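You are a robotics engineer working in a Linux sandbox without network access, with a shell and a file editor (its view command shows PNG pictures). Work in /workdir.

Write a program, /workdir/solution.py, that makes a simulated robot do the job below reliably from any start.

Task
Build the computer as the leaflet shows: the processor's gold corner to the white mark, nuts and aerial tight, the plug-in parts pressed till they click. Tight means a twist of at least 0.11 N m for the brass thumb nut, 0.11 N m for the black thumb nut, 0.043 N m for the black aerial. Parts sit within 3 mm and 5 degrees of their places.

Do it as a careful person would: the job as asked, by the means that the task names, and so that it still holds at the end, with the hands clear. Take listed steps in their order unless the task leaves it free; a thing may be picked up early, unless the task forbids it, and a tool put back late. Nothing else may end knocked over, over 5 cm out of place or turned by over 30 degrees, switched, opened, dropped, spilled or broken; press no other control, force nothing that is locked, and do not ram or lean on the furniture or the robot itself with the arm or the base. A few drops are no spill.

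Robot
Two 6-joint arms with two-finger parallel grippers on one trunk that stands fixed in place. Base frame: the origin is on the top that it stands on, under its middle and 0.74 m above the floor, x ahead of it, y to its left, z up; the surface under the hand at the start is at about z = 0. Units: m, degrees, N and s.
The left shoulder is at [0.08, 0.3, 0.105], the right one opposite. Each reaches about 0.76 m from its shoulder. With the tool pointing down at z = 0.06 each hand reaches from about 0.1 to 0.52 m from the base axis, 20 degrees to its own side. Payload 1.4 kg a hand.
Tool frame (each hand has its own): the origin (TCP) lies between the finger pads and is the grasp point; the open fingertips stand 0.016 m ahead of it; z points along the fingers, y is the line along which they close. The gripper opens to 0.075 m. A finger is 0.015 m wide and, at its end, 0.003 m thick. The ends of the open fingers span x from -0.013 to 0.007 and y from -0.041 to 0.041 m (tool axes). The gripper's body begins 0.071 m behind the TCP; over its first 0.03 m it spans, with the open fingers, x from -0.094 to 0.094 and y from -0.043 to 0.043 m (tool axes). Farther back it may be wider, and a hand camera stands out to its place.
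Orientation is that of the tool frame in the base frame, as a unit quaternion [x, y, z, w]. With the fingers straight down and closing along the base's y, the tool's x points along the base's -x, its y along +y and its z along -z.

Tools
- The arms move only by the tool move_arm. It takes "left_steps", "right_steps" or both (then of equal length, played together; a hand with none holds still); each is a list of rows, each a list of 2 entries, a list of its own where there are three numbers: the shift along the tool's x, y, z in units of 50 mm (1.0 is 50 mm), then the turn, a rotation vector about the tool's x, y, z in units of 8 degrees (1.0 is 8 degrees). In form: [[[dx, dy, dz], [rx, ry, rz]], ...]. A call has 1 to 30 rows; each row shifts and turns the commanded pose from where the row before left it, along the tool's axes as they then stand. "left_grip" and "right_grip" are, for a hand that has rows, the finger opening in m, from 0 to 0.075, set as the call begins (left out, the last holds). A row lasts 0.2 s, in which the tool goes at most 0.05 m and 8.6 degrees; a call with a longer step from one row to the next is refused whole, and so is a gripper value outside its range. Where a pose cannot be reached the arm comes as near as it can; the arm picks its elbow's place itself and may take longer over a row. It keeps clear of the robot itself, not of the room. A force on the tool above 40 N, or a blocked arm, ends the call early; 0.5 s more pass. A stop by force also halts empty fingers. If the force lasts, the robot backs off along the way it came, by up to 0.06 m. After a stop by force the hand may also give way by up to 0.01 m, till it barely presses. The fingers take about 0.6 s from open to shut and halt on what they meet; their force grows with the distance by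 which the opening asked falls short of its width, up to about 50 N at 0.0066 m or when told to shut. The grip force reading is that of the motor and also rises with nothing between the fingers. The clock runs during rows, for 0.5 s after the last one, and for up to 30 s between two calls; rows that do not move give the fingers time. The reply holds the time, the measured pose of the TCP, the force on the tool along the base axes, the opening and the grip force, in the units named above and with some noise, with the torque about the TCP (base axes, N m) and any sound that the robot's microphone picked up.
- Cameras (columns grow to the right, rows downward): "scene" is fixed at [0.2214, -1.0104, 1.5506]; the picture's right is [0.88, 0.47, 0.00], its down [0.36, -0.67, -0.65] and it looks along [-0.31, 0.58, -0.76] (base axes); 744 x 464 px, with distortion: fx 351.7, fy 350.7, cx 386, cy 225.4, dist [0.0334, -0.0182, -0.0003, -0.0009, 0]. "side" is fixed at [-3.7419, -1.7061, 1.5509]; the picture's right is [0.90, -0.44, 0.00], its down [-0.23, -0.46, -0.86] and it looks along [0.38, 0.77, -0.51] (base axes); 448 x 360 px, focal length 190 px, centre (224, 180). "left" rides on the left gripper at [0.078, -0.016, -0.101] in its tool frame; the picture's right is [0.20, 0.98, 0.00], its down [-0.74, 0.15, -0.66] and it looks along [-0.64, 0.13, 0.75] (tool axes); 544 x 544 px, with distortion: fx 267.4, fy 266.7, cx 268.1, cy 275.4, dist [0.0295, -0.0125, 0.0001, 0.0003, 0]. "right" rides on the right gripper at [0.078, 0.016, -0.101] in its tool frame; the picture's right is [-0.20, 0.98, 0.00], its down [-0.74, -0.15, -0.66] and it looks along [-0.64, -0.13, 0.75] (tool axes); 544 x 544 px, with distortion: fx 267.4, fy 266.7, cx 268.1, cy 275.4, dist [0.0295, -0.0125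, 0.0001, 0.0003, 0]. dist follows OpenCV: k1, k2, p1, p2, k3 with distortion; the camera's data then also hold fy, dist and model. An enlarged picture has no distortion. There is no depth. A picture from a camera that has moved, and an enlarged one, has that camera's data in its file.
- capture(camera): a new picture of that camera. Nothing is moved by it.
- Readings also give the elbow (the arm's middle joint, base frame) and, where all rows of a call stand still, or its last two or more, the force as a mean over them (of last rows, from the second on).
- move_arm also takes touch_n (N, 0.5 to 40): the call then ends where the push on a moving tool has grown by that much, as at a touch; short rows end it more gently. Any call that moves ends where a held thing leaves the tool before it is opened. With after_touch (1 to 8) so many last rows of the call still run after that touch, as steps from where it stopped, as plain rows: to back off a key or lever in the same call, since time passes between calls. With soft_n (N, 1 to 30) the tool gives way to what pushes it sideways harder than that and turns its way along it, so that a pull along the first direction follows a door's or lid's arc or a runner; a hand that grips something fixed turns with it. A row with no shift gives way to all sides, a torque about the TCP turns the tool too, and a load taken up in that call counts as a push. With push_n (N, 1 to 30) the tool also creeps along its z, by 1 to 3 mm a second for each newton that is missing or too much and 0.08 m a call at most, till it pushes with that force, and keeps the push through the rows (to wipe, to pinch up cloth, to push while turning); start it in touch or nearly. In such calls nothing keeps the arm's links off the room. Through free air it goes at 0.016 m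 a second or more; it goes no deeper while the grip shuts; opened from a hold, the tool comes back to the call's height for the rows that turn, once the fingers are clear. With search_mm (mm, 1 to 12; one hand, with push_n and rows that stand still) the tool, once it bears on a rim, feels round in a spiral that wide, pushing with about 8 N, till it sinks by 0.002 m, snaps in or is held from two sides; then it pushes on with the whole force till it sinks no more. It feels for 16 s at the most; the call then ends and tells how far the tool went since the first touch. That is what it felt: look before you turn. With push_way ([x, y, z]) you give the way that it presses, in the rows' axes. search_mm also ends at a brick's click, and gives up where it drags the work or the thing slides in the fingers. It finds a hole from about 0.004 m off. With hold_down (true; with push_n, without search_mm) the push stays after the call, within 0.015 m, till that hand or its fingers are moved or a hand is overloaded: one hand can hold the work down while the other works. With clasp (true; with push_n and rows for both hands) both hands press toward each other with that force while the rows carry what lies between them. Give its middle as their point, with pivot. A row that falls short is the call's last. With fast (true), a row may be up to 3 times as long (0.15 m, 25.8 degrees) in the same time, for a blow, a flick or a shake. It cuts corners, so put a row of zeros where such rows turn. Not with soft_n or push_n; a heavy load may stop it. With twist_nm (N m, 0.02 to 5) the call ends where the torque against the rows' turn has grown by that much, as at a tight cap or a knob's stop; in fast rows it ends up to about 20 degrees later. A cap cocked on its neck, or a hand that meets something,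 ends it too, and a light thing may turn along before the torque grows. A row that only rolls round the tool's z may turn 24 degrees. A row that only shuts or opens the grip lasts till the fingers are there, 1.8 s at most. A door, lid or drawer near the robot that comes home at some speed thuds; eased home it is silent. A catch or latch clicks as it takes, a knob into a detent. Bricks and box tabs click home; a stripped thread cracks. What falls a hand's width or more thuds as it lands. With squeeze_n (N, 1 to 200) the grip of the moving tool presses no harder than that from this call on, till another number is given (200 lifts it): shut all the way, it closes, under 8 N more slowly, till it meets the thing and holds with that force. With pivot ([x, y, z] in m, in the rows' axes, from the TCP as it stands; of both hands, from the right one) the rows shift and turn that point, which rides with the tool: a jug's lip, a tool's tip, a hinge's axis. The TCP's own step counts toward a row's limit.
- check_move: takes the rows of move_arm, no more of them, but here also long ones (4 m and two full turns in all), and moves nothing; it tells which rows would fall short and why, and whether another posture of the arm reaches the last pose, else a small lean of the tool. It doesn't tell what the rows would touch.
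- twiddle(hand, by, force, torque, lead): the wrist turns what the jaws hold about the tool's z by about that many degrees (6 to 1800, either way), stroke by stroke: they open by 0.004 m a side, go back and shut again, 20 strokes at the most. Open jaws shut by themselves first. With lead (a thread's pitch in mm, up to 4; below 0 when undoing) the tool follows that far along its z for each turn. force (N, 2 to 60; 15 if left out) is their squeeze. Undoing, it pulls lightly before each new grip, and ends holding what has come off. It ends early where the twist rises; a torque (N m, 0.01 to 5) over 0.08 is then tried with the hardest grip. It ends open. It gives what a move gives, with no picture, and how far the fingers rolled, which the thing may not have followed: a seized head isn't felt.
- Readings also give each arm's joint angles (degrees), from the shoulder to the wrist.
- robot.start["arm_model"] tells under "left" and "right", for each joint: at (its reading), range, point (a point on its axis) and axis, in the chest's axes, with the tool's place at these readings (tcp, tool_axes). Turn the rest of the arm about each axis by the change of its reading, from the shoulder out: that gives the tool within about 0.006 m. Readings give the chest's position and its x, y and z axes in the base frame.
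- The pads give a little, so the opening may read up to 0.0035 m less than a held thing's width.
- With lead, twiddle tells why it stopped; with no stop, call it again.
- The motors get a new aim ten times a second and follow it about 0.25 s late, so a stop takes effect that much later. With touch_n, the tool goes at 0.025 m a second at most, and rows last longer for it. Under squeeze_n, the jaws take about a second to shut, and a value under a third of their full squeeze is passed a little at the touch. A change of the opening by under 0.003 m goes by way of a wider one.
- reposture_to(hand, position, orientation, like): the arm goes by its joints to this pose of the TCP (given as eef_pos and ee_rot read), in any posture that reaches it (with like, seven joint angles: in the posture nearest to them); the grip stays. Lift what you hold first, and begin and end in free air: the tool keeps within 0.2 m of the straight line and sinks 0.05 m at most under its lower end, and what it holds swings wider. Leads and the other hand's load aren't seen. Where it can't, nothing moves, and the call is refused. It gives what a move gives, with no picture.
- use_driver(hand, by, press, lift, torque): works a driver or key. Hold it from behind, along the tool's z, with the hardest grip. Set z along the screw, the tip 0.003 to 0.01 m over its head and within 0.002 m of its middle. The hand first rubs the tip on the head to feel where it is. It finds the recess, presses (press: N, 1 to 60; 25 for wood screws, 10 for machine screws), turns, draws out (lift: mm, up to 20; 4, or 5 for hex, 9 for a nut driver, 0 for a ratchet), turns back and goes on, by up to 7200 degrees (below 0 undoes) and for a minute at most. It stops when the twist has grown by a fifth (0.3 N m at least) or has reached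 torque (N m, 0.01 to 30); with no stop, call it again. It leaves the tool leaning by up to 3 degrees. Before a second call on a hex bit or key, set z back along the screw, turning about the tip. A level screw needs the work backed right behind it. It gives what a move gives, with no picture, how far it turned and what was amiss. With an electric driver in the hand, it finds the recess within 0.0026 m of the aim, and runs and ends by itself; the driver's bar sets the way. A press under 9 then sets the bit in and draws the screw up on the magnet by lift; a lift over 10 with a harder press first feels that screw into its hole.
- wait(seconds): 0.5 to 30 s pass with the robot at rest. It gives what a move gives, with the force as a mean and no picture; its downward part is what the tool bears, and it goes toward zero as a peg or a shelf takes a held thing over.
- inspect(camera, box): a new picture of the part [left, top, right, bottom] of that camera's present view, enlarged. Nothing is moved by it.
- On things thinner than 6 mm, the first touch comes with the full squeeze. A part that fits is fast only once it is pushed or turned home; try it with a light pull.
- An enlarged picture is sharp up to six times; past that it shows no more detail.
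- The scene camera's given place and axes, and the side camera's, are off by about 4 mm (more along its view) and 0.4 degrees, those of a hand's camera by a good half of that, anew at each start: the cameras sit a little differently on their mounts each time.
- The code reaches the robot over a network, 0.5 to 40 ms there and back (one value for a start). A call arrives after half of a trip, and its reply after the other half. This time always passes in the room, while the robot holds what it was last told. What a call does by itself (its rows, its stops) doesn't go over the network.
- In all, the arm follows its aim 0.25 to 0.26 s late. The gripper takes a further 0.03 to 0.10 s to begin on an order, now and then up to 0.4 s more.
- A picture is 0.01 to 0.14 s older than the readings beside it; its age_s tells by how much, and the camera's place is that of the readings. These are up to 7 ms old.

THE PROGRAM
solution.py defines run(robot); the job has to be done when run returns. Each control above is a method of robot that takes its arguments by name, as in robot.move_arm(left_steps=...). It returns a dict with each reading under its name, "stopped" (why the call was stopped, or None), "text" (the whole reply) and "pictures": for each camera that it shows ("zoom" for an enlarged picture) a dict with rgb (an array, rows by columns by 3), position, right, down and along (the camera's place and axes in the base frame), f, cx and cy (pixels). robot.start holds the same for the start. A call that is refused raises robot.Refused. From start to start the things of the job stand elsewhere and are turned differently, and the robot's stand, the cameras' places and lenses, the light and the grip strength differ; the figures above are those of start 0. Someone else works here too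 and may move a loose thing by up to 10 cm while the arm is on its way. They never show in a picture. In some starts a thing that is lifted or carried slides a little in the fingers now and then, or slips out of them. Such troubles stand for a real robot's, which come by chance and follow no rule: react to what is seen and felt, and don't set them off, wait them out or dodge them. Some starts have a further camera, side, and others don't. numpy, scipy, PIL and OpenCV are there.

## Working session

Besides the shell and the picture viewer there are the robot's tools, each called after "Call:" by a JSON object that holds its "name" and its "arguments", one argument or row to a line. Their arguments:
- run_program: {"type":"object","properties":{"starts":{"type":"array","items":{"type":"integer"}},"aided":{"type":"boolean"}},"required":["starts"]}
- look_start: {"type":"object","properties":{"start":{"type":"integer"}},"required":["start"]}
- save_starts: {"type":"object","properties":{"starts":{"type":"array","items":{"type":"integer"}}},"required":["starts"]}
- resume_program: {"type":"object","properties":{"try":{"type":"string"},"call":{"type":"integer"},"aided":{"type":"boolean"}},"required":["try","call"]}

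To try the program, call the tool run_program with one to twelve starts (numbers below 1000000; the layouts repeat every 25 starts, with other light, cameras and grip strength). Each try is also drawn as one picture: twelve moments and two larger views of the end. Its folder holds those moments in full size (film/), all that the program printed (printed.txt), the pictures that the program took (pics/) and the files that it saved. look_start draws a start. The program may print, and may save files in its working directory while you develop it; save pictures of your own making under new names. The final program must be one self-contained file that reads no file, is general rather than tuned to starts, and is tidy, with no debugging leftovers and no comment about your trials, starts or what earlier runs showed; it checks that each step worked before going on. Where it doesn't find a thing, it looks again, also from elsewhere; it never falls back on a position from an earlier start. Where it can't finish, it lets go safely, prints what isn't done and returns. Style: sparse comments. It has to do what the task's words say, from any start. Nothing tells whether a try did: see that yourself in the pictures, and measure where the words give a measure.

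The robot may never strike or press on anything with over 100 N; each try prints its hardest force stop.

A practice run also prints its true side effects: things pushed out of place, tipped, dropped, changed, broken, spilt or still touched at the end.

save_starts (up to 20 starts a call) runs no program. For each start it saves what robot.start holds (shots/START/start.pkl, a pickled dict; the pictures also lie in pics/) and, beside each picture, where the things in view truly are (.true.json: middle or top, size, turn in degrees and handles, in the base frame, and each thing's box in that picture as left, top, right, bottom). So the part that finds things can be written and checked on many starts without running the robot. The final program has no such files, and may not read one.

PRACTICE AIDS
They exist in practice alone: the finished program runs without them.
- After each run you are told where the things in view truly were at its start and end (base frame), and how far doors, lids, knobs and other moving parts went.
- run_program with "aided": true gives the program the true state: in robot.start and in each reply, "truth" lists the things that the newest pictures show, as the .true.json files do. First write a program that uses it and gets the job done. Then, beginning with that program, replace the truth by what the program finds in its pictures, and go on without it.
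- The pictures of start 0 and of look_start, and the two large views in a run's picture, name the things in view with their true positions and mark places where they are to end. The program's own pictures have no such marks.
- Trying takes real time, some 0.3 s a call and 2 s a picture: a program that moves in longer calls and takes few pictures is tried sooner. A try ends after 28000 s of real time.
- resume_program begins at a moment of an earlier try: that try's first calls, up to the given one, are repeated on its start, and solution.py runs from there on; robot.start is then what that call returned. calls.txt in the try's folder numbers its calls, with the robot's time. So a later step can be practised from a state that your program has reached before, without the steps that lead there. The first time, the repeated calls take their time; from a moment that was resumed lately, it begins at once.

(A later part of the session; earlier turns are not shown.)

```bash
cd /workdir && cat src/h_work.py src/i_screw.py src/j_job.py
```

```text
# ---------------------------------------------------------------- picking and placing

class Work(Planner):
    """Moving parts about."""

    def __init__(self, robot):
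        super().__init__(robot)
        self.grasp = self.origin = None

    def spot(self, arm, part):
        """Looks at a part from above its grip; returns it, or what it stands on, if that is missing."""
        views = [arm.look(apply(part.place, part.shape.points))]
        if part.base is None:
            centre = pose(apply(part.place, part.shape.centre))
            fit = self.fit(views, part, about(centre, part.place, spread(8, 8, 1.2, 0.1, 0.1, 4)), 12)
            fit.merit *= colour_share(views[0], part.shape, fit.place) > 0.4
        else:
            views.insert(0, arm.look())
            if not self.align(arm, views, part.base) and part.base is self.stand:
                return self.stand
            stocked = part.base is self.stand
            fit = self.fit(views, part, spread(0.5, 0.5, 0.05, 0.05, 0.05, 0.5) if stocked else spread(3, 3, 2, 1, 1, 3), 3 if stocked else 8)
        note("spot", part.name, fit.share, fit.merit, tw(twist_between(part.place, fit.place)))
        if fit.merit < 0.36:
            return part
        part.put(fit.place, part.base)
        return None

    def grab(self, arm, part, handling, grip):
        """Lifts a part; returns what is missing instead, if anything is."""
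        top = (apply(part.place, part.shape.points)[:, 2].max() - apply(part.place @ grip.tool, PINCH)[2]) / MM + 8
        arm.travel(raised(part.place @ grip.tool, max(40, top + 15)), grip=grip.opening)
        missing = self.spot(arm, part)
        if missing:
            return missing
        tool = part.place @ grip.tool
        stages = [raised(tool @ at(y=-height * tool[2, 1]), height) for height in (top + 7, *np.linspace(top + 3, 2, int(top / 12) + 2))]
        stages = [stage for stage in stages if arm.solve(raised(stage, 3)) is not None]
        if not stages:
            raise Trouble(f"the {part.name} is out of reach")
        way = arm.climb(arm.solve(raised(stages[0], 3)), arm.place[2, 3] / MM - 5, straight=True)
        arm.send([joints + arm.trim for joints in way[::-1]], pace=12, rest=0)
        for stage in stages:
            arm.settle(stage, PINCH, [0])
        if arm.arrive(raised(tool, -0.7 * grip.spare), PINCH, 0.9 if grip.spare else handling.tolerance) > 3 + 2 * grip.spare:
            raise Trouble(f"something is in the way at the {part.name}")
        arm.grip(0, squeeze_n=200)
        slide = twist_between(tool, arm.place)
        note("shut", arm.opening / MM, tw(slide))
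        if not -4 < arm.opening / MM - grip.width < 2:
            raise Trouble(f"the fingers missed the {part.name}")
        if part in self.supports:
            self.things.append(Thing("support", self.supports.pop(part), local=part.place))
        self.origin = Spot(part.place if part.base else inv(arm.shift) @ part.place, part.base)
        part.base, part.local = arm, inv(nudged(grip.tool, slide * [1, 0, 1, 0, 1, 0]))
        self.grasp = part.local
        arm.trim += arm.sag(arm.joints) + 2 * arm.drag(arm.joints)
        arm.settle(tool, part.local[:3, 3], np.array([0.25, 1]) * handling.lift)
        return None

    def lay(self, arm, part, handling, spot):
        """Sets the held part down, or feels it into its well of the stand."""
        if spot.base is self.stand:
            stowing = dataclasses.replace(handling, rise=handling.lift - 8, clicks=False)
            tool, point = next(self.offers(arm, part, stowing, spot.base, spot.place))
        else:
            arm.travel(raised(spot.place @ inv(part.local), handling.lift + 8))
            self.sight(arm, part, spot.base)
            tool, point = spot.place @ inv(part.local), apply(part.local, part.shape.foot(spot.place))
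            arm.settle(tool, point, handling.lift + np.array([2, 0, -2]))
        arm.settle(tool, point, np.arange(arm.above(tool, point) - 4, -10, -3), free=False)
        part.put(spot.place, spot.base)
        self.withdraw(arm, arm.opening / MM + 12)

    def pick(self, arm, part, handling, goal):
        """Picks a part up, wherever it has got to and however it lies; returns the goal as it suits the grip."""
        (self.right if arm is self.left else self.left).park()
        missing = (part.base or part) if part.place is None else None
        for _ in range(8):
            if missing:
                (self.find_stand if missing is self.stand else self.find)(arm, missing)
            grip, start, end = self.plan(arm, part, handling, goal)
            part.put(start, part.base)
            missing = self.grab(arm, part, handling, grip)
            if not missing and end.final:
                return end.place
            if not missing:
                self.lay(arm, part, handling, end)
                if start[2, 2] < 0.99 and not self.examine(arm, part, [part.place]):
                    missing = part
        raise Trouble(f"the {part.name} could not be picked up")

    def align(self, arm, views, base):
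        """Corrects the hand's pose by where the first of the views shows base; tells whether it does."""
        fits = [self.fit(views[:1], base, about(arm.place, base.place, spread(*doubt)), reach, arm.shift @ base.place)
                for doubt, reach in (((3, 3, 2, 0.3, 0.3, 1), 7), ((8, 8, 2, 0.3, 0.3, 1), 18))]
        fit = fits[int(fits[1].merit > fits[0].merit + 0.03)]
        before = arm.place
        if fit.merit > 0.47:
            arm.shift = base.place @ inv(fit.place) @ arm.shift
            arm.refresh()
            for view in views:
                view.camera = arm.place @ arm.mount
        note("base", fits[0].merit, fits[1].merit, tw(twist_between(before, arm.place)))
        return fit.merit > 0.47

    def sight(self, arm, part, base):
        """Finds out where the hand is above base, and how it holds the part, which may have slid in the fingers."""
        views = [arm.look()]
        outline = views[0].outline(part.shape, part.place)[0]
        if len(outline) and part is not self.board:
            views.append(arm.look(apply(part.place, outline)))
        if base:
            self.align(arm, views, base)
        part.local, pinch, ray = self.grasp, arm.place @ pose(PINCH), unit(PINCH - arm.mount[:3, 3])
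        depth = np.r_[ray, 0, 0, 0] / (0.12 * MM)
        held = self.fit(views, part, about(pinch, part.place, spread(1, 0.3, 1, 0.1, 0.1, 0.3) + np.outer(depth, depth)), 4)
        slid = self.fit(views, part, about(pinch, part.place, spread(5, 0.3, 5, 0.3, 6, 0.3)), 12)
        shift, turn = np.split(twist_between(pinch, slid.place @ inv(part.place) @ pinch), 2)
        size = np.linalg.norm([np.cross(shift, ray) / (2 * MM), shift / (4 * MM), turn / (4 * DEG)], axis=1).max()
        note("held", held.merit, tw(twist_between(pinch, held.place @ inv(part.place) @ pinch)), slid.merit, tw(np.r_[shift, turn]), "SLID" * bool(1 < size < 5 and slid.merit > held.merit + 0.04 * (1 + size)))
        part.put(slid.place if 1 < size < 5 and slid.merit > held.merit + 0.04 * (1 + size) else held.place, arm)

    def enter(self, arm, tool, point, handling):
        """Lowers a held part onto the mouth of its seat and slides it about there; tells whether it went in."""
        arm.settle(tool, point, handling.rise + np.array([4.5, 3.5, 2.5]))
        arm.settle(tool, point, handling.rise + np.array([1.5, 0.5, -0.5, -2, -4]), free=False)
        firm = 7 if handling.clicks else 2.5
        wiggle = [(at(), 2.5)] * 3 + [(at(*offset), 2.5) for offset in ring(1.3, 7)] + [(at(), k * firm) for k in (1, 1.5, 2)]
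        wiggle += [(at(*offset, 0, (-0.7, 0.7)[k % 2]), firm) for k, offset in enumerate(ring(2.2, 10))] + [(at(), 2 * firm)]
        for offset, force in wiggle:
            if arm.above(tool, point) < handling.inside or "snap" in arm.heard:
                return True
            aim = pose(apply(tool, point)) @ offset @ pose(-apply(tool, point)) @ tool
            arm.press(aim, point, force)
            arm.steer(aim, point, free=False)
        return arm.above(tool, point) < max(handling.inside + 1.2, 3)

    def offers(self, arm, part, handling, base, goal):
        """Yields each time that the held part has entered its seat; lifts it out again for the next time."""
        rise, foot, arm.heard = handling.rise, part.shape.foot(goal), ""
        arm.travel(raised(goal @ inv(part.local), rise + 16))
        self.sight(arm, part, base)
        for offset in [(0, 0)] * 2 + ring(1.2, 5):
            arm.settle(goal @ inv(part.local), apply(part.local, foot), rise + np.array([9, 6]))
            self.sight(arm, part, base)
            tool, point, trim = at(*offset) @ goal @ inv(part.local), apply(part.local, foot), arm.trim.copy()
            truth(self, part)
            if self.enter(arm, tool, point, handling):
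                yield pose((apply(arm.place, point) - apply(tool, point)) * [1, 1, 0]) @ tool, point
            note("MISSED", offset)
            arm.trim = trim
            arm.go(raised(tool, arm.above(tool, point)), raised(tool, rise + 12), pace=4, rest=0)
        raise Trouble(f"the {part.name} does not go in")

    def withdraw(self, arm, opening):
        arm.send([arm.joints], pace=8, rest=0)
        arm.grip(opening, squeeze_n=200)
        arm.trim = arm.drag(arm.joints)
        arm.send([joints + arm.trim for joints in arm.climb(arm.joints, arm.place[2, 3] / MM + 40, straight=True)[1:]], pace=10)

    def sits(self, arm, part, goal, tilt=0.2):
        """Looks at a part that the hand has left, if need be again from higher up; tells whether it is in its place."""
        for _ in range(2):
            views = [arm.look(), arm.look(apply(part.place, part.shape.points))]
            self.align(arm, views, part.base)
            fit = self.fit(views, part, spread(1.5, 1.5, 0.7, tilt, tilt, 1), 4, goal)
            part.put(fit.place, part.base)
            miss = twist_between(goal, part.place)
            note("check", part.name, fit.merit, tw(miss))
            truth(self, part)
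            if (fit.merit > 0.3 and np.linalg.norm(miss[:3]) < 3 * MM and abs(miss[5]) < 3 * DEG
                    and np.linalg.norm(miss[3:5]) < min(2.2 * DEG, 2.4 * MM / part.shape.radius)):
                return True
            self.withdraw(arm, arm.opening / MM)
        return False

    def mount(self, arm, part, handling, base, seat):
        """Fits a part into its seat on base."""
        goal = self.pick(arm, part, handling, base.place @ seat)
        for tool, point in self.offers(arm, part, handling, base, goal):
            arm.settle(tool, point, np.r_[np.arange(arm.above(tool, point) - 4, 0, -4), -1], free=False)
            for force in (4, 4, 7, 10, 13, 16, 19) if handling.clicks else (4, 4, 7):
                height = arm.press(tool, point, force)
                if "snap" in arm.heard:
                    break
            arm.press(tool, point, 0)
            if "snap" in arm.heard if handling.clicks else height < 3:
                break
        part.put(part.place, base)
        self.withdraw(arm, handling.opening)
        if handling.clicks:
            note("sits", self.sits(arm, part, goal))
            part.put(goal, base)
        elif not self.sits(arm, part, goal, 3):
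            raise Trouble(f"the {part.name} does not sit right")

    def let_go(self, arm, part, handling):
        """Frees the hand after trouble: what it holds goes back where it came from, or else straight down."""
        if part.base is arm:
            with contextlib.suppress(Trouble):
                return self.lay(arm, part, handling, self.origin)
        if part.base is arm:
            with contextlib.suppress(Trouble):
                arm.settle(arm.place, part.local[:3, 3], -np.arange(4, arm.place[2, 3] / MM, 4), free=False)
        with contextlib.suppress(Trouble):
            if part.base is arm:
                part.put(part.place)
            self.withdraw(arm, max(handling.opening, arm.opening / MM + 6))


# ---------------------------------------------------------------- screwing

PITCH = 0.7
LIGHT_SQUEEZE = 14


class Stud:
    """A hand that turns a round part on an upright stud, stroke by stroke, between two yaws."""

    def __init__(self, arm, handling, seat, grip, yaws):
        self.arm, self.handling, self.seat, self.grip = arm, handling, seat, grip
        self.first, self.last = yaws[0], yaws[-1]
        self.height = 1.5
        self.trims = {}

    def tool(self, yaw):
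        return self.seat @ at(z=self.height, yaw=yaw) @ self.grip

    def yaw(self):
        middle = (self.first + self.last) / 2
        return middle + wrap(yaw_of(inv(self.seat) @ self.arm.place @ inv(self.grip)) - middle)

    def swing(self, yaw, squeeze):
        """Shuts the fingers with a force, or with 0 opens them, and turns to a yaw; returns how far clockwise that was."""
        arm, start = self.arm, self.yaw()
        stations = [arm.command]
        for between in np.linspace(start, yaw, int(abs(start - yaw) / 18) + 2)[1:]:
            joints = arm.solve(self.tool(between), stations[-1])
            if joints is None:
                raise Trouble(f"the {arm.side} arm cannot turn that far")
            stations.append(joints + arm.trim)
        arm.send(stations, rest=1, grip=0 if squeeze else self.handling.opening, squeeze_n=squeeze or 200, fast=True)
        return start - self.yaw()

    def stroke(self, yaw, squeeze):
        """A swing with the trim that suits its direction, which is learnt while the fingers are open."""
        arm, clockwise = self.arm, yaw < self.yaw()
        arm.trim = self.trims.get(clockwise, arm.trim)
        turned = self.swing(yaw, squeeze)
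        note("  stroke", turned, (apply(arm.place, PINCH) - apply(self.tool(yaw), PINCH)) / MM, arm.opening / MM, arm.force, arm.torque @ arm.place[:3, 2])
        if not squeeze and abs(self.yaw() - yaw) < 4 and np.abs(arm.steer(self.tool(yaw), PINCH)).max() > 2:
            arm.arrive(self.tool(yaw), PINCH, 2)
        self.trims[clockwise] = arm.trim
        return turned

    def effort(self):
        arm = self.arm
        by_lag = 0.87 * STIFFNESS[5] * (arm.command - arm.joints)[5]
        return (by_lag - arm.torque @ arm.place[:3, 2]) / 2 / -self.grip[2, 2]

    def tighten(self):
        """Tries the part with a hard grip, in small steps while it resists; tells whether it is tight."""
        idle, twists = [], []
        for yaw in self.first - np.array([3, 5]):
            self.swing(yaw, 0)
            idle.append(self.effort())
        for yaw in np.arange(self.first - 9, self.last, -4):
            self.swing(yaw, self.handling.squeeze)
            twists.append(self.effort() - np.mean(idle))
            if len(twists) > 3 and (min(twists[-3:]) > self.handling.twist or np.mean(twists[-3:]) < 0.06):
                break
        note("tighten", np.array(idle), np.array(twists), self.arm.opening / MM)
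        if self.arm.opening / MM < self.handling.width / 2:
            raise Trouble("there is nothing on the stud")
        return min(twists[-3:]) > self.handling.twist

    def run_down(self, left):
        """Turns a part home, some degrees away, with a grip that slips before the thread is strained; tells whether it got tight."""
        turned, trial = 0, left + 90
        while turned < left + 7 * 360:
            height = 1.5 + PITCH * max(left - turned - 540, 0) / 360
            self.height = height - 2 * (turned < left / 6)
            turned += max(self.stroke(self.last, LIGHT_SQUEEZE), 20)
            self.height = height
            self.stroke(self.first, 0)
            if turned > trial:
                self.watch(round(turned))
                if self.tighten():
                    return True
                trial = turned + 180
        return False

    def slacken(self, angle):
        count = int(angle / (self.first - self.last)) + 1
        for _ in range(count):
            self.stroke(self.last, 0)
            self.stroke(self.last + angle / count, 200)


class Screwing(Work):
    def arc(self, arm, part, handling, grip, seat):
        """The longest run of yaws through which the hand can turn the part on its seat, clockwise."""
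        def reaches(yaw, height):
            joints = arm.solve(seat @ at(z=height, yaw=yaw) @ grip)
            return joints is not None and arm.chain.margin(joints) > 2.5

        points, things, runs = hand_points(handling.opening * MM), arm.surroundings(part), [[]]
        for yaw in arm.bearing(seat[:3, 3]) - yaw_of(seat) + np.arange(110, -111, -10):
            if reaches(yaw, 8) and clearance(apply(seat @ at(z=2, yaw=yaw) @ grip, points), things) > 3:
                runs[-1].append(yaw)
            else:
                runs.append([])
        yaws = max(runs, key=len)
        return yaws if len(yaws) > 3 and reaches(yaws[len(yaws) // 3], handling.rise + 9) else []

    def stud(self, arm, part, handling, seat):
        """Chooses the hand's lean for a stud; returns it with the stud and the yaw at which to come down."""
        arcs = {lean: self.arc(arm, part, handling, hand_pose(*handling.point, 0, lean), seat) for lean in handling.leans}
        note("arcs", [(round(a[0]), round(a[-1])) if a else None for a in arcs.values()])
        lean = max(arcs, key=lambda lean: arcs[lean] and len(arcs[lean]) + 30 * np.cos(lean * DEG) or 0)
        if not arcs[lean]:
            raise Trouble(f"there is no room to turn the {part.name}")
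        return lean, Stud(arm, handling, seat, hand_pose(*handling.point, 0, lean), arcs[lean]), arcs[lean][len(arcs[lean]) // 3]

    def screw(self, arm, part, handling, base, seat, slack=0):
        """Sets a part on its stud, unless it is there already, tightens it and turns it back by slack."""
        seat = base.place @ seat
        lean, stud, yaw = self.stud(arm, part, handling, seat)
        stud.watch = lambda tag="": (arm.look(apply(seat, part.shape.points)), truth(self, part, tag))
        if part.base is base:
            tool = stud.tool(yaw)
            arm.travel(raised(tool, 45), grip=handling.opening)
            self.align(arm, [arm.look()], base)
            arm.settle(tool, PINCH, [height for height in (24, 19, 12, 6, 2, 0) if arm.solve(raised(tool, height + 3)) is not None])
            left = 0
        else:
            self.pick(arm, part, dataclasses.replace(handling, leans=(lean,)), seat)
            for tool, point in self.offers(arm, part, handling, base, seat @ at(yaw=yaw)):
                arm.settle(tool, point, np.r_[np.arange(arm.above(tool, point) - 3, 0, -3), 0], free=False)
                if arm.press(tool, point, 2.5) < handling.rise - 5:
                    break
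            part.put(seat, base)
            left = 360 * handling.turns
            stud.watch()
        if not stud.run_down(left):
            raise Trouble(f"the {part.name} does not get tight")
        if slack:
            stud.watch("tight")
            stud.slacken(slack)
        self.withdraw(arm, handling.opening)
        if not self.sits(arm, part, seat):
            note("DOUBT")
            print(f"The {part.name} is tight, but may not be all the way down.")


# ---------------------------------------------------------------- the job

BOARD = Handling(23.7, (72, 8, 14), (-90,), (0,), rise=14, pinches=[(23.7, X, (72, 8, 14))])
NUT = Handling(21, (0, 0, 14.5), (0,), (8, 14, 20, 26, 32), rise=12.7, room=9, turns=6, twist=0.3, pinches=[(21, Y, (0, 0, 12))])
PROCESSOR = Handling(38, (0, 0, 7.7), (0, 180), (0, 4), rise=2.5, tolerance=0.8, pinches=[(38, X, (0, 0, 2)), (38, Y, (0, 0, 2))])
SINK = Handling(56, (0, 0, 23), (0,), (-8, 0, 8, 16), rise=17, room=14, pinches=[(56, Y, (0, 0, 22)), (56, X, (0, 16, 12))])
SUPPLY = Handling(54.5, (0, 0, 34), (0, 180), (-8, 0, 8, 16), rise=9.5, room=14,
                  pinches=[(54.5, Y, (0, 0, 22)), (54.5, Y, (0, 0, 34)), (44.5, Z, (0, 0, 22))])
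FAN = Handling(55.7, (0, 0, 10.5), (0,), (0, 8), rise=7.5, clicks=True, pinches=[(55.7, Y, (0, 0, 7.5))])
MEMORY = Handling(6.2, (0, 0, 29), (0,), (8, 16, 24), rise=6, lift=26, clicks=True,
                  stowed=[(0, 0), *itertools.product((-45, 0, 45), (-90, 90))],
                  pinches=[(6.2, Y, (0, 0, 24)), (6.2, Y, (40, 0, 24)), (33.6, Z, (0, 0, 16.8)), (33.6, Z, (50, 0, 16.8))])
DISK = Handling(70, (0, 0, 70), (0,), (20, 27, 34), rise=22.3, lift=24, clicks=True, stowed=[(0, 0)],
                pinches=[(70, Y, (0, 0, z)) for z in (30, 50, 70)] + [(9.6, X, (0, y, z)) for y in (-20, 20) for z in (50, 80)])
CARD = Handling(9.7, (-4.05, 0, 50), (90,), (10, 16, 22, 28), rise=9.15, lift=18, clicks=True, stowed=[(0, 0)],
                pinches=[(9.7, X, (-4.05, -6, 46)), (14.5, X, (-6.45, 36, 45)), (62, Z, (0, 0, 31))])
STICK = Handling(17, (0, 0, 42), (0,), (30, 36, 42), rise=9.3, lift=16, clicks=True, stowed=[(0, 0)],
                 pinches=[(17.5, Y, (0, 0, 28)), (17.5, Y, (0, 0, 40)), (7.75, X, (0, 0, 38))])
AERIAL = Handling(9.4, (0, 0, 72), (0,), (26, 32, 38, 44), rise=11, lift=16, turns=3, squeeze=30, twist=0.09,
                  pinches=[(9.4, Y, (0, 0, 72)), (11, Y, (0, 0, 45))])


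class Job(Screwing):
    def steps(self):
        """The leaflet's steps: a name, the arm, the part, its handling, what it goes onto and its seats there."""
        left, right, frame, board, brass, black = self.left, self.right, self.frame, self.board, self.brass, self.black
        return [
            ("main board", left, board, BOARD, frame, at(0, 55, 11.6)),
            ("brass nut A", right, brass[0], NUT, board, at(-77, 77)),
            ("brass nut B", right, brass[1], NUT, board, at(77, -77)),
            ("processor", left, self.processor, PROCESSOR, board, at(0, 28, 5.3)),
            ("heat sink", left, self.sink, SINK, board, at(0, 28, 9.3)),
            # The first nut is left slack till the second is on, so that the heat sink is drawn down level.
            ("far black nut", right, black[0], NUT, board, at(43, 28, 41.3), 240),
            ("near black nut", right, black[1], NUT, board, at(-43, 28, 41.3)),
            ("tightening the far black nut", right, black[0], NUT, board, at(43, 28, 41.3)),
            ("power supply", right, self.supply, SUPPLY, frame, at(42, -98, 1)),
            ("fan", left, self.fan, FAN, board, at(0, 28, 41.3)),
            ("first memory stick", right, self.memory[0], MEMORY, board, at(4, -30)),
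            ("second memory stick", right, self.memory[1], MEMORY, board, at(4, -55)),
            ("first disk", right, self.disks[0], DISK, frame, at(-42, -98, 1)),
            ("second disk", right, self.disks[1], DISK, frame, at(-80, -98, 1)),
            ("network card", right, self.card, CARD, board, at(-76, 8)),
            ("boot stick", right, self.stick, STICK, board, at(72, 30, 23.5)),
            ("aerial", right, self.aerial, AERIAL, board, at(72, -2, 28)),
        ]

    def perform(self, arm, part, handling, *where):
        for last in (False, False, True):
            try:
                return (self.screw if handling.turns else self.mount)(arm, part, handling, *where)
            except Trouble as trouble:
                note("RETRY", str(trouble))
                self.let_go(arm, part, handling)
                if last:
                    raise
                print(f"Trying again, as {trouble}.")

    def park(self):
        for arm in (self.left, self.right):
            with contextlib.suppress(Trouble):
                arm.park()


def run(robot):
    job = Job(robot)
    undone = [name for name, *_ in job.steps()]
    try:
        job.survey()
        for name, *step in job.steps():
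            note("=====", name, _TIME[0])
            job.perform(*step)
            undone.remove(name)
    except (Trouble, robot.Refused) as trouble:
        print(f"Stopped, as {trouble}. Not done: {', '.join(undone)}.")
    else:
        print("The computer is built.")
    job.park()
```

```bash
cd /workdir && cat dev/build.py dev/logger.py dev/x_drop.py; cat dev/u.py; cat dev/sm; ls dev; ls runs
```

```text
"""build.py [--from RUN:stepname] [--x file] step step ..."""
import sys,glob,pickle,base64,copy
a=sys.argv[1:]; state=None; extra=''
def stream(path):
    out=[]
    with open(path,'rb') as f:
        while True:
            try: out.append(pickle.load(f))
            except EOFError: return out
while a and a[0].startswith('--'):
    if a[0]=='--x': extra=open(a[1]).read()
    else:
        run,name=a[1].split(':'); d=sorted(glob.glob(f'/workdir/runs/{run}'))[-1]
        state=[k for k in stream(d+'/keep.pkl') if k['tag']=='state' and k['name'].startswith(name)][0]['state']
        st=stream(d+'/calls.pkl')[0][3]
        if st['t']>0:
            line=[l for l in open(d+'/solution.py') if l.startswith('_STATE =')][0]; st=pickle.loads(base64.b64decode(line.split("'")[1]))['start']
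        state['start']=st; print('resume',d.split('/')[-1],'call',state['call'])
    a=a[2:]
s=''.join(open(f).read() for f in sorted(glob.glob('/workdir/src/[a-y]_*.py')))+open('/workdir/dev/logger.py').read()+extra
if a and '=' in a[0]:
    a={(tuple(pickle.load(open(f'/workdir/shots/{n}/start.pkl','rb'))['pictures']['scene']['position'])[0] if n else None):x.split('=')[1].split(',') for x in a for n in x.split('=')[0].split(',')}
    a={(round(float(k),4) if k else k):v for k,v in a.items()}
s+=f"\n_ONLY = {a!r}\n_STATE = "+(f"_pickle.loads(_b64.b64decode({base64.b64encode(pickle.dumps(state)).decode()!r}))" if state else 'None')+'\n'
open('/workdir/solution.py','w').write(s); compile(s,'s','exec')


import pickle as _pickle, time as _time, traceback as _tb, base64 as _b64
_LOGF = [None]; _CALL = [0]; _LAST = [None]; _TIME = [0]
def note(*a):
    if _LOGF[0] is None: _LOGF[0] = open('log.txt', 'a')
    print(f'[{_CALL[0]}]', *['(' + ' '.join(f'{y:g}' for y in np.round(x, 2) + 0.0) + ')' if isinstance(x, np.ndarray) else round(float(x), 2) if isinstance(x, (float, np.floating)) else x for x in a], file=_LOGF[0], flush=True)
def keep(tag, **k):
    with open('keep.pkl', 'ab') as f: _pickle.dump(dict(tag=tag, call=_CALL[0], **k), f)
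def tw(t): return np.r_[t[:3] / MM, t[3:] / DEG].round(2)
def tp(t): return tw(np.r_[t[:3, 3], rotvec(t)])
def _things(arm): return [(t.name, t.place, t.base is arm) for t in arm.things]
def _flush():
    if _LAST[0]:
        call, v = _LAST[0]; keep('after', view=call, camera=v.camera, things=_things(v.arm)); _LAST[0] = None
class _Proxy:
    def __init__(s, robot):
        s._r = robot; s.start = robot.start; s.Refused = robot.Refused; s._f = open('calls.pkl', 'wb'); s._put('start', {}, robot.start)
    def _put(s, name, kw, o):
        o = dict(o); s.last = o
        if 'pictures' in o: o['pictures'] = {k: {a: b for a, b in v.items() if a != 'rgb'} for k, v in o['pictures'].items()}
        _pickle.dump((_CALL[0], name, kw, o), s._f); s._f.flush()
    def __getattr__(s, name):
        def call(**kw):
            _flush(); _CALL[0] += 1
            try: o = getattr(s._r, name)(**kw)
            except s.Refused as e:
                note('REFUSED', name, str(e)); s._put(name, kw, {'refused': str(e)}); raise
            s._put(name, kw, o); _TIME[0] = o.get('t', _TIME[0])
            extra = [l for l in o['text'].split('\n') if l and not l.startswith(('t:', 'left_', 'right_', 'chest', 'left joints', 'right joints', 'stops so far', 'stopped in'))]
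            if name not in ('capture', 'inspect', 'check_move') and (extra or o.get('stopped')): note('>>', name, o.get('t'), o.get('stopped'), ' | '.join(extra))
            return o
        return call
_look = Arm.look
def _look2(self, *a, **k):
    v = _look(self, *a, **k)
    keep('view', side=self.side, camera=v.camera, mount=self.mount, opening=self.opening, joints=self.joints, shift=self.shift, things=_things(self))
    _LAST[0] = _CALL[0], v
    return v
Arm.look = _look2
def truth(job, part, tag=''):
    c = [t for t in job.left.robot.last.get('truth') or [] if all(w in t['name'] for w in part.name.split())]
    if c:
        t = min(c, key=lambda t: np.linalg.norm(t['centre'][:2] - part.place[:2, 3]))
        note('TRUE', tag, np.array(t['centre']) / MM, 'yaw', t['yaw'], 'tilt', t.get('tilt'), np.array(t['foot_top_z']) / MM, {k: v for k, v in t.items() if k not in ('name', 'centre', 'yaw', 'tilt', 'foot_top_z', 'box', 'size')} or '')
_steps = Job.steps
def _steps2(job):
    out = _steps(job)
    only = _ONLY.get(round(float(job.left.robot.start['pictures']['scene']['position'][0]), 4), _ONLY.get(None)) if isinstance(_ONLY, dict) else _ONLY
    for n in only or []:
        if n.startswith('x_'): globals()[n](job)
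    only = [n for n in only or [] if not n.startswith('x_')]
    return [m for n in only for m in out if n.replace('_', ' ') in m[0]] if only else out
Job.steps = _steps2
_run = run
def run(robot):
    t0 = _time.process_time(); p = _Proxy(robot)
    try: _run(p)
    except Exception: note(_tb.format_exc()); print(_tb.format_exc()[-200:])
    note('===== end', _TIME[0]); _flush()


def _seed(job): return int(abs(job.left.robot.start['pictures']['scene']['position'][0]) * 1e4)
def drop_on_way(job, arm, part, fraction):
    def cut(stations, **k):
        del arm.send
        path = arm.between([arm.command, *stations], 30)
        arm.send(path[:max(2, int(len(path) * fraction))], rest=0)
        note('DROP', part.name, tp(part.place)); keep('drop', name=part.name, place=part.place)
        job.last = part.place
        part.base = part.local = None
        arm.grip(arm.opening / MM + 8, squeeze_n=200)
        raise Trouble(f"the {part.name} was let fall")
    arm.send = cut
def x_drop(job, only=None):
    if 'offers' in job.__dict__: return
    rng = np.random.default_rng(_seed(job)); offers, perform, dropped = job.offers, job.perform, set()
    def offers2(arm, part, handling, base, goal):
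        if part not in dropped and base is not job.stand and (only is None or part in only):
            dropped.add(part); drop_on_way(job, arm, part, rng.uniform(0.15, 0.8))
        return offers(arm, part, handling, base, goal)
    def perform2(arm, part, *a):
        try: perform(arm, part, *a)
        except Trouble as t:
            note('FAILED', str(t)); print('FAILED', t)
            if part is job.board: raise
    job.offers, job.perform = offers2, perform2
def x_heavy(job): x_drop(job, [job.board, job.supply])
def x_light(job): x_drop(job, [t for t in job.things if t is not job.board])
import pickle,cv2,numpy as np,glob
def load(run):
    L=pickle.load(open(glob.glob(f'/workdir/runs/{run}*/log.pkl')[0],'rb'))
    for e in L:
        if 'png' in e: e['cam']['rgb']=cv2.imdecode(e['png'],1)[...,::-1].copy()
    return L
def show(ims,out='a',cols=3,labels=None,scale=1,gamma=1):
    h=max(i.shape[0] for i in ims);w=max(i.shape[1] for i in ims);cols=min(cols,len(ims))
    W=np.zeros((h*((len(ims)+cols-1)//cols),w*cols,3),np.uint8)
    for k,i in enumerate(ims):
        i=np.ascontiguousarray(i).copy()
        if i.ndim==2: i=np.dstack([i]*3).copy()
        if gamma!=1: i=(255*(i/255.)**gamma).astype(np.uint8)
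        if labels is not None: cv2.putText(i,str(labels[k]),(3,14),0,0.5,(255,255,0),1)
        W[h*(k//cols):h*(k//cols)+i.shape[0],w*(k%cols):w*(k%cols)+i.shape[1]]=i
    if scale!=1: W=cv2.resize(W,None,fx=scale,fy=scale,interpolation=cv2.INTER_AREA if scale<1 else cv2.INTER_CUBIC)
    cv2.imwrite(f'/workdir/tmp/{out}.png',W[...,::-1])
for _f in sorted(glob.glob('/workdir/src/[a-y]_*.py')): exec(compile(open(_f).read(),_f,'exec'))
np.set_printoptions(suppress=True,linewidth=200,precision=3)
def camT(c): return pose(c['position'],Rotation.from_matrix(np.array([c['right'],c['down'],c['along']]).T).as_matrix())
def V(e): return View(e['cam'],camT(e['cam']))
def draw(v,items,k=1,gamma=.8,crop=None):
    im=cv2.resize((255*(v.rgb/255.)**gamma).astype(np.uint8),None,fx=k,fy=k,interpolation=cv2.INTER_CUBIC)
    for n,(s,p) in enumerate(items):
        pts,_=v.outline(s,p,[Thing('',it[0],local=it[1]) for m,it in enumerate(items) if m!=n])
        for x,y in (v.project(apply(p,pts))+.5)*k-.5:
            cv2.circle(im,(int(x*16),int(y*16)),10,[(255,0,0),(255,0,255),(0,255,0),(255,255,0),(0,255,255)][n%5],-1,cv2.LINE_AA,4)
    return im
def rectify(v,place,z,x0,x1,y0,y1,k=6,grid=10,axes='xy',gamma=.7):
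    a,b=np.meshgrid(np.arange(x0,x1,1/k),np.arange(y1,y0,-1/k))
    P={'xy':np.dstack([a,b,z+0*a]),'xz':np.dstack([a,z+0*a,b]),'yz':np.dstack([z+0*a,a,b])}[axes]
    px=v.project(apply(place,P*MM)).astype(np.float32)
    im=cv2.remap((255*(v.rgb/255.)**gamma).astype(np.uint8),px,None,cv2.INTER_CUBIC); o=im.copy()
    for x in range(int(np.ceil(x0/grid)*grid),int(x1),grid): cv2.line(o,(int((x-x0)*k),0),(int((x-x0)*k),9999),(255,255,0),1)
    for y in range(int(np.ceil(y0/grid)*grid),int(y1),grid): cv2.line(o,(0,int((y1-y)*k)),(9999,int((y1-y)*k)),(255,255,0),1)
    im=cv2.addWeighted(im,.7,o,.3,0)
    for x in range(int(np.ceil(x0/grid)*grid),int(x1),grid): cv2.putText(im,str(x),(int((x-x0)*k)+1,im.shape[0]-3),0,.4,(255,0,0),1)
    for y in range(int(np.ceil(y0/grid)*grid),int(y1),grid): cv2.putText(im,str(y),(1,int((y1-y)*k)-2),0,.4,(255,0,0),1)
    return im
def truth(e,name,n=0):
    t=[t for t in e['truth'] if t['name']==name][n]
    return at(t['centre'][0]*1000,t['centre'][1]*1000,t['foot_top_z'][0]*1000,t['yaw']+90)
def tw(t): return np.r_[t[:3]/MM,t[3:]/DEG].round(2)
def tri(obs):
    A=np.zeros((3,3));b=np.zeros(3);rs=[]
    for v,place,px in obs:
        c=inv(place)@v.camera; r=unit(c[:3,:3]@np.r_[(np.array(px)-v.centre)/v.focal,1]); M=np.eye(3)-np.outer(r,r);A+=M;b+=M@c[:3,3];rs.append((M,c[:3,3]))
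    p=np.linalg.solve(A,b); return (p/MM).round(1),np.round([np.linalg.norm(M@(p-c))/MM for M,c in rs],1)
def visible(v,shape,place,others=()):
    eye=(inv(place)@v.camera)[:3,3]; points=shape.edges(eye)
    keep=np.flatnonzero(v.shows(v.project(apply(place,points))))
    keep=keep[~shape.hides(eye,points[keep],-0.04*MM)]
    for other,op in others:
        into=inv(op)@place; keep=keep[~other.hides(apply(into,eye),apply(into,points[keep]),0.4*MM)]
    return keep,eye
def bundle(make,par,groups,fixed=(),reaches=(2,1.2,.8,.5,.3,0,0),sig=2.0,arg=False,quiet=False):
    """groups: dicts with views, place, anchor, prior, others(optional, relative to place)"""
    names=[k for k in par if k not in fixed]; p0=dict(par); n=len(names)
    for reach in reaches:
        cache={}
        def shapes(v):
            key=getattr(v,'arg',None) if arg else None
            if key not in cache:
                mk=(lambda p:make(p,key)) if arg else make
                cache[key]=(mk(par),[mk({**par,k:par[k]+1e-5}) for k in names])
            return cache[key]
        data=[]
        for g in groups:
            parts=[]
            for v in g['views']:
                S,D=shapes(v)
                keep,eye=visible(v,S,g['place'],g.get('others',()))
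                if len(keep)<3: continue
                pts=S.edges(eye)[keep]; px,nr=v.normals(g['place'],pts,S.tangents[keep])
                depth=np.median(apply(inv(v.camera)@g['place'],pts)[:,2]); span=float(np.clip(reach*MM*v.focal[0]/depth,2.5,60))
                J=v.jacobian(g['place'],pts,nr)
                G=np.array([((d.edges(eye)[keep]-pts)/1e-5*J[:,:3]).sum(1) for d in D]).T
                parts.append((*v.steps(px,nr,int(span)+2),J,G,np.full(len(pts),span/2)))
            data.append([np.concatenate(x) for x in zip(*parts)])
        dp=np.zeros(n); tws=[np.zeros(6) for g in groups]
        for shrink in .85**np.arange(8):
            H=np.eye(n)/sig**2; b=np.array([p0[k]-par[k] for k in names])/sig**2; st=[]
            for g,(off,w,J,G,wd),t in zip(groups,data,tws):
                aim,tr=match(off,w,J@t+G@dp,np.maximum(wd*shrink,.8)); g['share']=np.mean(tr>.4); g['rms']=np.sqrt(np.sum(tr*(aim-J@t-G@dp)**2)/tr.sum()); tr=tr/1.5**2
                A=(J.T*tr)@J+g['prior']; g['info']=A; a=J.T@(tr*aim)+g['prior']@twist_between(g['place'],g['anchor']); B=(J.T*tr)@G
                Ai=np.linalg.inv(A); H+=(G.T*tr)@G-B.T@Ai@B; b+=G.T@(tr*aim)-B.T@Ai@a; st.append((Ai,a,B))
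            dp=np.linalg.solve(H,b); tws=[Ai@(a-B@dp) for Ai,a,B in st]
        for k,d in zip(names,dp): par[k]+=d
        for g,t in zip(groups,tws): g['place']=nudged(g['place'],t)
    sd=np.sqrt(np.diag(np.linalg.inv(H)))
    if not quiet:
        print(', '.join(f'{k}={par[k]:.2f}'+(f'(±{s:.1f})' if s>.15 else '') for k,s in zip(names,sd)))
        print('share',np.round([g['share'] for g in groups],2)[:30],'rms',np.round(np.mean([g['rms'] for g in groups]),2))
    return par
NOM={s:pose([.0782,-k*.0162,-.1003],Rotation.from_matrix(np.array([[k*.2028,.9792,0],[-.7385,k*.1527,-.6566],[-.643,k*.1336,.7542]]).T).as_matrix()) for s,k in (('left',1),('right',-1))}
def loadv(run):
    L=load(run); M=dict(NOM)
    for side in M:
        es=[e for e in L if e['tag']=='finger' and e['side']==side]
        if es: M[side]=inv(fit_edges([View(es[3]['cam'],np.eye(4))],finger_shape(es[3]['opening']),inv(NOM[side]),spread(2,2,2,.25,.25,.25),7).place)
    for e in L:
        e['v']=V(e); e['mount']=M[e['side']]; e['v'].mask_hand(M[e['side']],e['opening'])
    return L
def find(L,name,n=0):
    out={}
    for e in L:
        for t in e['truth']:
            if t['name']==name: out[tuple(t['centre'])]=at(t['centre'][0]*1000,t['centre'][1]*1000,t['foot_top_z'][0]*1000,t['yaw']+90)
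    return list(out.values())[n] if n is not None else list(out.values())
def pairs(L,tag):
    es=[e for e in L if e['tag']==tag]
    return [(a,b) for a,b in zip(es[::2],es[1::2])]
def stream(path):
    out=[]
    with open(path,'rb') as f:
        while True:
            try: out.append(pickle.load(f))
            except EOFError: return out
def rundir(run): return sorted(glob.glob(f'/workdir/runs/{run}'))[-1]
def calls(run): return stream(rundir(run)+'/calls.pkl')
def kept(run): return stream(rundir(run)+'/keep.pkl')
def loadc(run):
    L=loadv(run); obs=[o for o in pickle.load(open('/workdir/tmp/obs.pkl','rb')) if o['run']==run]
    s=pickle.load(open(f"/workdir/shots/{run.split('start')[1]}/start.pkl",'rb'))
    for side in NOM:
        cal=Calibration(Chain(s['arm_model'][side],np.array([0,0,.105])))
        for o in obs:
            if o['side']==side: cal.add(o['tag'],o['P']@at(z=3*(o['tag']=='frame')),spread(1,1,1,.1,.1,.3),cal.chain.inverse(o['tool']),o['mount']@o['rel'],o['info'])
        for e in L:
            if e['side']==side: e['tool']=cal.tool(cal.chain.inverse(pose(e['p'],e['R']))); e['v'].camera=e['tool']@e['mount']; e['cal']=cal
    return L
def groups_for(tag,name,S,runs=(1,4,20),n=0,off=np.eye(4),prior=(2,2,1.5,.25,.25,2)):
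    G=[]
    for r in runs:
        L=loadc(f'008_start{r}')
        for a,b in pairs(L,tag):
            P=min(find(L,name,None),key=lambda P:np.linalg.norm(b['v'].project(P[:3,3])-272))@off
            f=fit_edges([b['v']],S,P,spread(*prior),4)
            G.append(dict(views=[b['v']],place=f.place,anchor=P,prior=spread(*prior)))
    return G
class FakeRobot:
    def __init__(s,n=1): s.start=pickle.load(open(f'/workdir/shots/{n}/start.pkl','rb'))
def layout(n):
    import json
    out={}
    for t in {(t['name'],tuple(t['centre'])):t for f in glob.glob(f'/workdir/shots/{n}/pics/000_*.true.json') for t in json.load(open(f))['things'] if 'centre' in t and 'foot_top_z' in t}.values():
        out.setdefault(t['name'],[]).append(at(t['centre'][0]*1000,t['centre'][1]*1000,t['foot_top_z'][0]*1000,t['yaw']+90))
    return out
def picmap(run):
    fs=sorted((int(p.split('/')[-1].split('_')[0]),p) for p in glob.glob(rundir(run)+'/pics/*.png'))
    ks=[c[0] for c in calls(run) if c[1] in ('capture','inspect') and 'pictures' in c[3]]
    return dict(zip(ks[::-1],[p for n,p in fs][::-1]))
def views(run, only=None):
    d=rundir(run); C={c[0]:c for c in calls(run)}; out=[]
    pics=picmap(run)
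    ks=[k for k in kept(run) if k['tag']=='view']; off=0
    for k in ks:
        if only is not None and k['call'] not in only: continue
        o=C[k['call']][3]; p=dict(list(o['pictures'].values())[0]); p['rgb']=cv2.imread(pics[k['call']+off])[...,::-1]
        v=View(p,k['camera']); v.mask_hand(k['mount'],k['opening']); v.__dict__.update({a:b for a,b in k.items() if a!='camera'}); v.truth=o.get('truth'); out.append(v)
    return out
def tp(t): return tw(np.r_[t[:3, 3], rotvec(t)])
class Replay:
    class Refused(Exception): pass
    def __init__(s,run):
        s.C=calls(run); s.k=0; s.pics=picmap(run); s.start=s.fill(0); s.truth={}
        for c in s.C:
            for t in c[3].get('truth') or []: s.truth.setdefault(t['name'],{})[tuple(np.round(t['centre'][:2],2))]=at(t['centre'][0]*1000,t['centre'][1]*1000,t['foot_top_z'][0]*1000,t['yaw']+90)
    def fill(s,k):
        o=s.C[k][3]
        for n,p in o.get('pictures',{}).items():
            f=s.pics.get(k); p['rgb']=cv2.imread(f)[...,::-1] if f else np.zeros((544,544,3),np.uint8)
        return o
    def __getattr__(s,name):
        def call(**kw):
            if name=='check_move': return {'text':''}
            if name in('capture','inspect'):
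                s.k+=1
                while s.C[s.k][1] not in ('capture','inspect'): s.k+=1
            else:
                while s.k+1<len(s.C) and s.C[s.k+1][1] not in ('capture','inspect'): s.k+=1
                if s.C[s.k][1] in ('capture','inspect'): raise EOFError
            return s.fill(s.k)
        return call
def note(*a): print(*[np.round(x, 2).tolist() if isinstance(x, (np.ndarray, float)) else x for x in a])

SHAPES={t.name:t.shape for t in Scene(FakeRobot()).things}
def overlay(v,names=None,k=1):
    its=[(SHAPES[n],p) for n,p,h in v.things if p is not None and n in SHAPES and n!='robot' and (names is None or n in names)]
    return draw(v,its,k)[::-1,::-1]
def peek(run,cs=None,last=6,names=None,raw=False,out='a',cols=3,scale=1,gamma=.8):
    ks=[k['call'] for k in kept(run) if k['tag']=='view']; vs=views(run,cs or ks[-last:])
    after={k['view']:k for k in kept(run) if k['tag']=='after'}
    for v in vs:
        if v.call in after: v.things=after[v.call]['things']; v.camera=after[v.call]['camera']
    show([(255*(v.rgb[::-1,::-1]/255.)**gamma).astype(np.uint8) if raw else overlay(v,names) for v in vs],labels=[v.call for v in vs],out=out,cols=cols,scale=scale)
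def track(run,side):
    C=calls(run); s=C[0][3]; ch=Chain(s['arm_model'][side],np.array(s['chest position']))
    rd=lambda o:pose(o[side+'_eef_pos'],Rotation.from_quat(o[side+'_ee_rot']).as_matrix())
    T=rd(s); out=[]
    for n,name,kw,o in C[1:]:
        if side+'_steps' in kw and name=='move_arm':
            for a,b in kw[side+'_steps']: T=T@pose(np.array(a)*.05,rot(np.array(b)*8*DEG))
            q0=np.array(o[side+'_joint angles'])[MOVING_JOINTS]*DEG
            out.append((n,ch.inverse(T,q0)/DEG,ch.inverse(rd(o),q0)/DEG,q0/DEG,o))
    return ch,out
def staged(n,cls=None):
    job=(cls or Job)(FakeRobot(n)); L=layout(n)
    def P(name,k=0,z=None):
        p=L[name][k].copy()
        if z is not None: p[2,3]=z*MM
        return p
    for t,name in ((job.frame,'computer frame'),(job.board,'main board'),(job.processor,'processor'),(job.sink,'heat sink'),(job.fan,'cooling fan'),(job.supply,'power supply')):
        if name in L: t.put(P(name,0,t.height))
    for ts,name in ((job.brass,'brass thumb nut'),(job.black,'black thumb nut')):
        for k,t in enumerate(ts):
            if k<len(L.get(name,[])): t.put(P(name,k))
    job.frame.put(at(350,0,6.5))
    m=max(L['memory stick'],key=lambda p:p[1,3]); job.stand.put(m@at(0,-66,-8))
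    return job
def aviews(run,cs):
    vs=views(run,cs); after={k['view']:k for k in kept(run) if k['tag']=='after'}
    for v in vs:
        v.before=v.things; v.camera0=v.camera
        if v.call in after: v.things=after[v.call]['things']; v.camera=after[v.call]['camera']
    return vs
def placeof(v,name,k=None):
    c=[(h,p) for n,p,h in v.things if n==name and p is not None]
    return max(c,key=lambda c:c[0])[1] if k is None else c[k][1]
def crop(v,point,half=45,size=400,items=(),gamma=.7):
    import copy
    c=v.project(point); k=size/(2*half); w=copy.copy(v)
    M=np.array([[k,0,-k*(c[0]-half)],[0,k,-k*(c[1]-half)]])
    w.rgb=cv2.warpAffine(v.rgb,M,(size,size),flags=cv2.INTER_CUBIC); w.clear=cv2.warpAffine(v.clear,M,(size,size),flags=0)
    w.focal=v.focal*k; w.centre=v.centre*k+M[:,2]
    return draw(w,list(items),1,gamma)[::-1,::-1]
def tagged(run,step,tag):
    import re
    out=[];on=False
    for l in open(rundir(run)+'/log.txt'):
        if '=====' in l: on=step in l
        m=re.match(r'\[(\d+)\] '+tag,l)
        if on and m: out.append(int(m.group(1)))
    return out
def runs(pat): return [d.split('/')[-1] for d in sorted(glob.glob('/workdir/runs/'+pat))]
def drops(pat='024_*'):
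    import re
    out=[]
    for r in runs(pat):
        C=calls(r); L=open(rundir(r)+'/log.txt').read()
        for m in re.finditer(r'\[(\d+)\] DROP (.*?) \((.*?)\)',L):
            c=int(m[1]); name=m[2]
            dv=[int(x) for x in re.findall(r'\[(\d+)\] dropview',L) if int(x)>c][:4]
            p=np.array(m[3].split()[:3],float)
            ts={(tuple(t['centre'])):t for k in dv for t in C[k][3].get('truth') or [] if all(w in t['name'] for w in name.split())}
            t=min(ts.values(),key=lambda t:np.linalg.norm(np.array(t['centre'][:2])*1000-p[:2])-t['tilt']*3,default=None)
            out.append(dict(run=r,name=name,p=p*MM,calls=dv,centre=np.array(t['centre']),tilt=t['tilt'],yaw=t['yaw']))
    return out
def scat(sets,cols=3,size=330):
    """sets: (x,y,(x0,x1,y0,y1),label[,colourflag])"""
    ims=[]
    for x,y,(x0,x1,y0,y1),label,*c in sets:
        im=np.full((size,size,3),255,np.uint8); P=lambda x,y:(int((x-x0)/(x1-x0)*size),int(size-(y-y0)/(y1-y0)*size))
        for k in range(9): cv2.line(im,(k*size//8,0),(k*size//8,size),(225,)*3); cv2.line(im,(0,k*size//8),(size,k*size//8),(225,)*3)
        cv2.line(im,P(x0,0),P(x1,0),(120,)*3); cv2.line(im,P(0,y0),P(0,y1),(120,)*3); cv2.rectangle(im,(0,0),(size-1,size-1),0)
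        for i,(a,b) in enumerate(zip(x,y)): cv2.circle(im,P(np.clip(a,x0,x1),np.clip(b,y0,y1)),1 if len(x)>200 else 3,[(0,0,220),(220,0,0),(0,160,0),(200,140,0),(160,0,160),(0,160,160)][int(c[0][i])%6 if c else 0],-1)
        cv2.putText(im,f'{label} x{x0:g}..{x1:g} y{y0:g}..{y1:g}',(4,14),0,.42,0); ims.append(im)
    while len(ims)%cols: ims.append(ims[0]*0)
    cv2.imwrite('/workdir/tmp/a.png',np.vstack([np.hstack(ims[i:i+cols]) for i in range(0,len(ims),cols)])[...,::-1])
def entries():
    E=pickle.load(open('/workdir/tmp/entry.pkl','rb'))
    for e in E: e['others']=[Thing(n,SHAPES[n],local=p) for n,p,h in e['views'][-1].things if p is not None and not h and n in SHAPES and n!='robot']
    return E
def lit(e):
    import copy
    vs=[copy.copy(v) for v in e['views']]
    for v in vs: v.image=cv2.GaussianBlur(v.rgb.astype(np.float32),(0,0),0.7)
    return vs
def err(e,place): return rot(-UP*yaw_of(e['tool'])*DEG)@(place-e['true'])[:3,3]/MM
#!/usr/bin/env python
"""sm PATTERN : one line per run"""
import sys,glob,re
for d in sorted(glob.glob(f'/workdir/runs/{sys.argv[1]}'),key=lambda d:int(d.split('start')[1])):
    L=open(d+'/log.txt').read().split('\n'); steps=[]
    for l in L:
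        if '=====' in l: steps.append([l.split('===== ')[1].rsplit(' ',1),[]])
        elif steps: steps[-1][1].append(l)
    out=[]; y0={}
    for ((name,t),ls),nx in zip(steps,steps[1:]):
        s=''.join(w[:3] for w in name.replace('tightening the','T').split()[-3:] if w not in('nut','stick')) ; tx='\n'.join(ls); f=''
        for k,c in (('MISSED','m'),('RETRY','R'),('SLID','S'),('] find','f'),('] fetch','F'),('DOUBT','D'),('COLOUR','C'),('slipped','!'),('force','')):
            if k in tx and c: f+=c*tx.count(k) if tx.count(k)<3 else c+str(tx.count(k))
        if 'nut' in name or 'aerial' in name:
            ys=[(float(m[0]),float(m[1])) for m in re.findall(r'TRUE[^(]*\(\S+ \S+ (\S+)\) yaw (\S+)',tx)]
            key=name.replace('tightening the ','')
            if ys:
                if key not in y0: y0[key]=next((y for z,y in ys if z<ys[-1][0]+6),0)
                f+=f'<{(y0[key]-ys[-1][1]+30)%360-30:.0f}>'
        if f: out.append(s+':'+f)
    print(d.split('/')[-1],steps[-1][0] if steps else '',' '.join(out))
_e.py
base0.py
base1.py
build.py
ck
cover.py
ed.py
errfit.py
errfit2.py
errfit3.py
g_board.py
g_finger.py
g_frame.py
g_parts.py
g_stand.py
gb.py
kin0.py
lg
lint.py
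logger.py
mont.py
obs.py
pr.py
sm
t1.py
t2.py
t3.py
t4.py
t_choose.py
t_dbg.py
t_entry.py
t_est.py
t_fit.py
t_fric.py
t_hunt.py
t_ident.py
t_plan.py
t_sight.py
t_slide.py
t_slide2.py
t_survey.py
u.py
x_drop.py
x_nut.py
x_opts.py
x_self.py
003_start4
004_start0
005_start0
006_start0
007_start0
007_start1
007_start2
008_start1
008_start20
008_start4
009_start1
010_start1
010_start4
011_start1
012_start1
013_start0
013_start2
013_start3
013_start5
013_start6
013_start7
014_start0
015_start0
016_start0
016_start2
016_start3
016_start5
016_start6
016_start7
017_start0
017_start2
017_start3
017_start5
017_start6
017_start7
018_start0
019_start0
020_start0
020_start11
020_start2
020_start26
020_start29
020_start3
020_start33
020_start34
020_start37
020_start38
020_start6
020_start7
021_start0
021_start2
021_start3
022_start0
022_start11
022_start2
022_start26
022_start31
022_start34
022_start38
022_start40
022_start42
022_start44
022_start46
022_start48
023_start1
023_start10
023_start12
023_start14
023_start16
023_start4
023_start5
023_start8
024_start1
024_start10
024_start12
024_start14
024_start16
024_start18
024_start21
024_start4
024_start5
024_start8
025_start0
025_start1
025_start10
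025_start11
025_start2
025_start3
025_start4
025_start5
025_start6
025_start7
025_start8
025_start9
```

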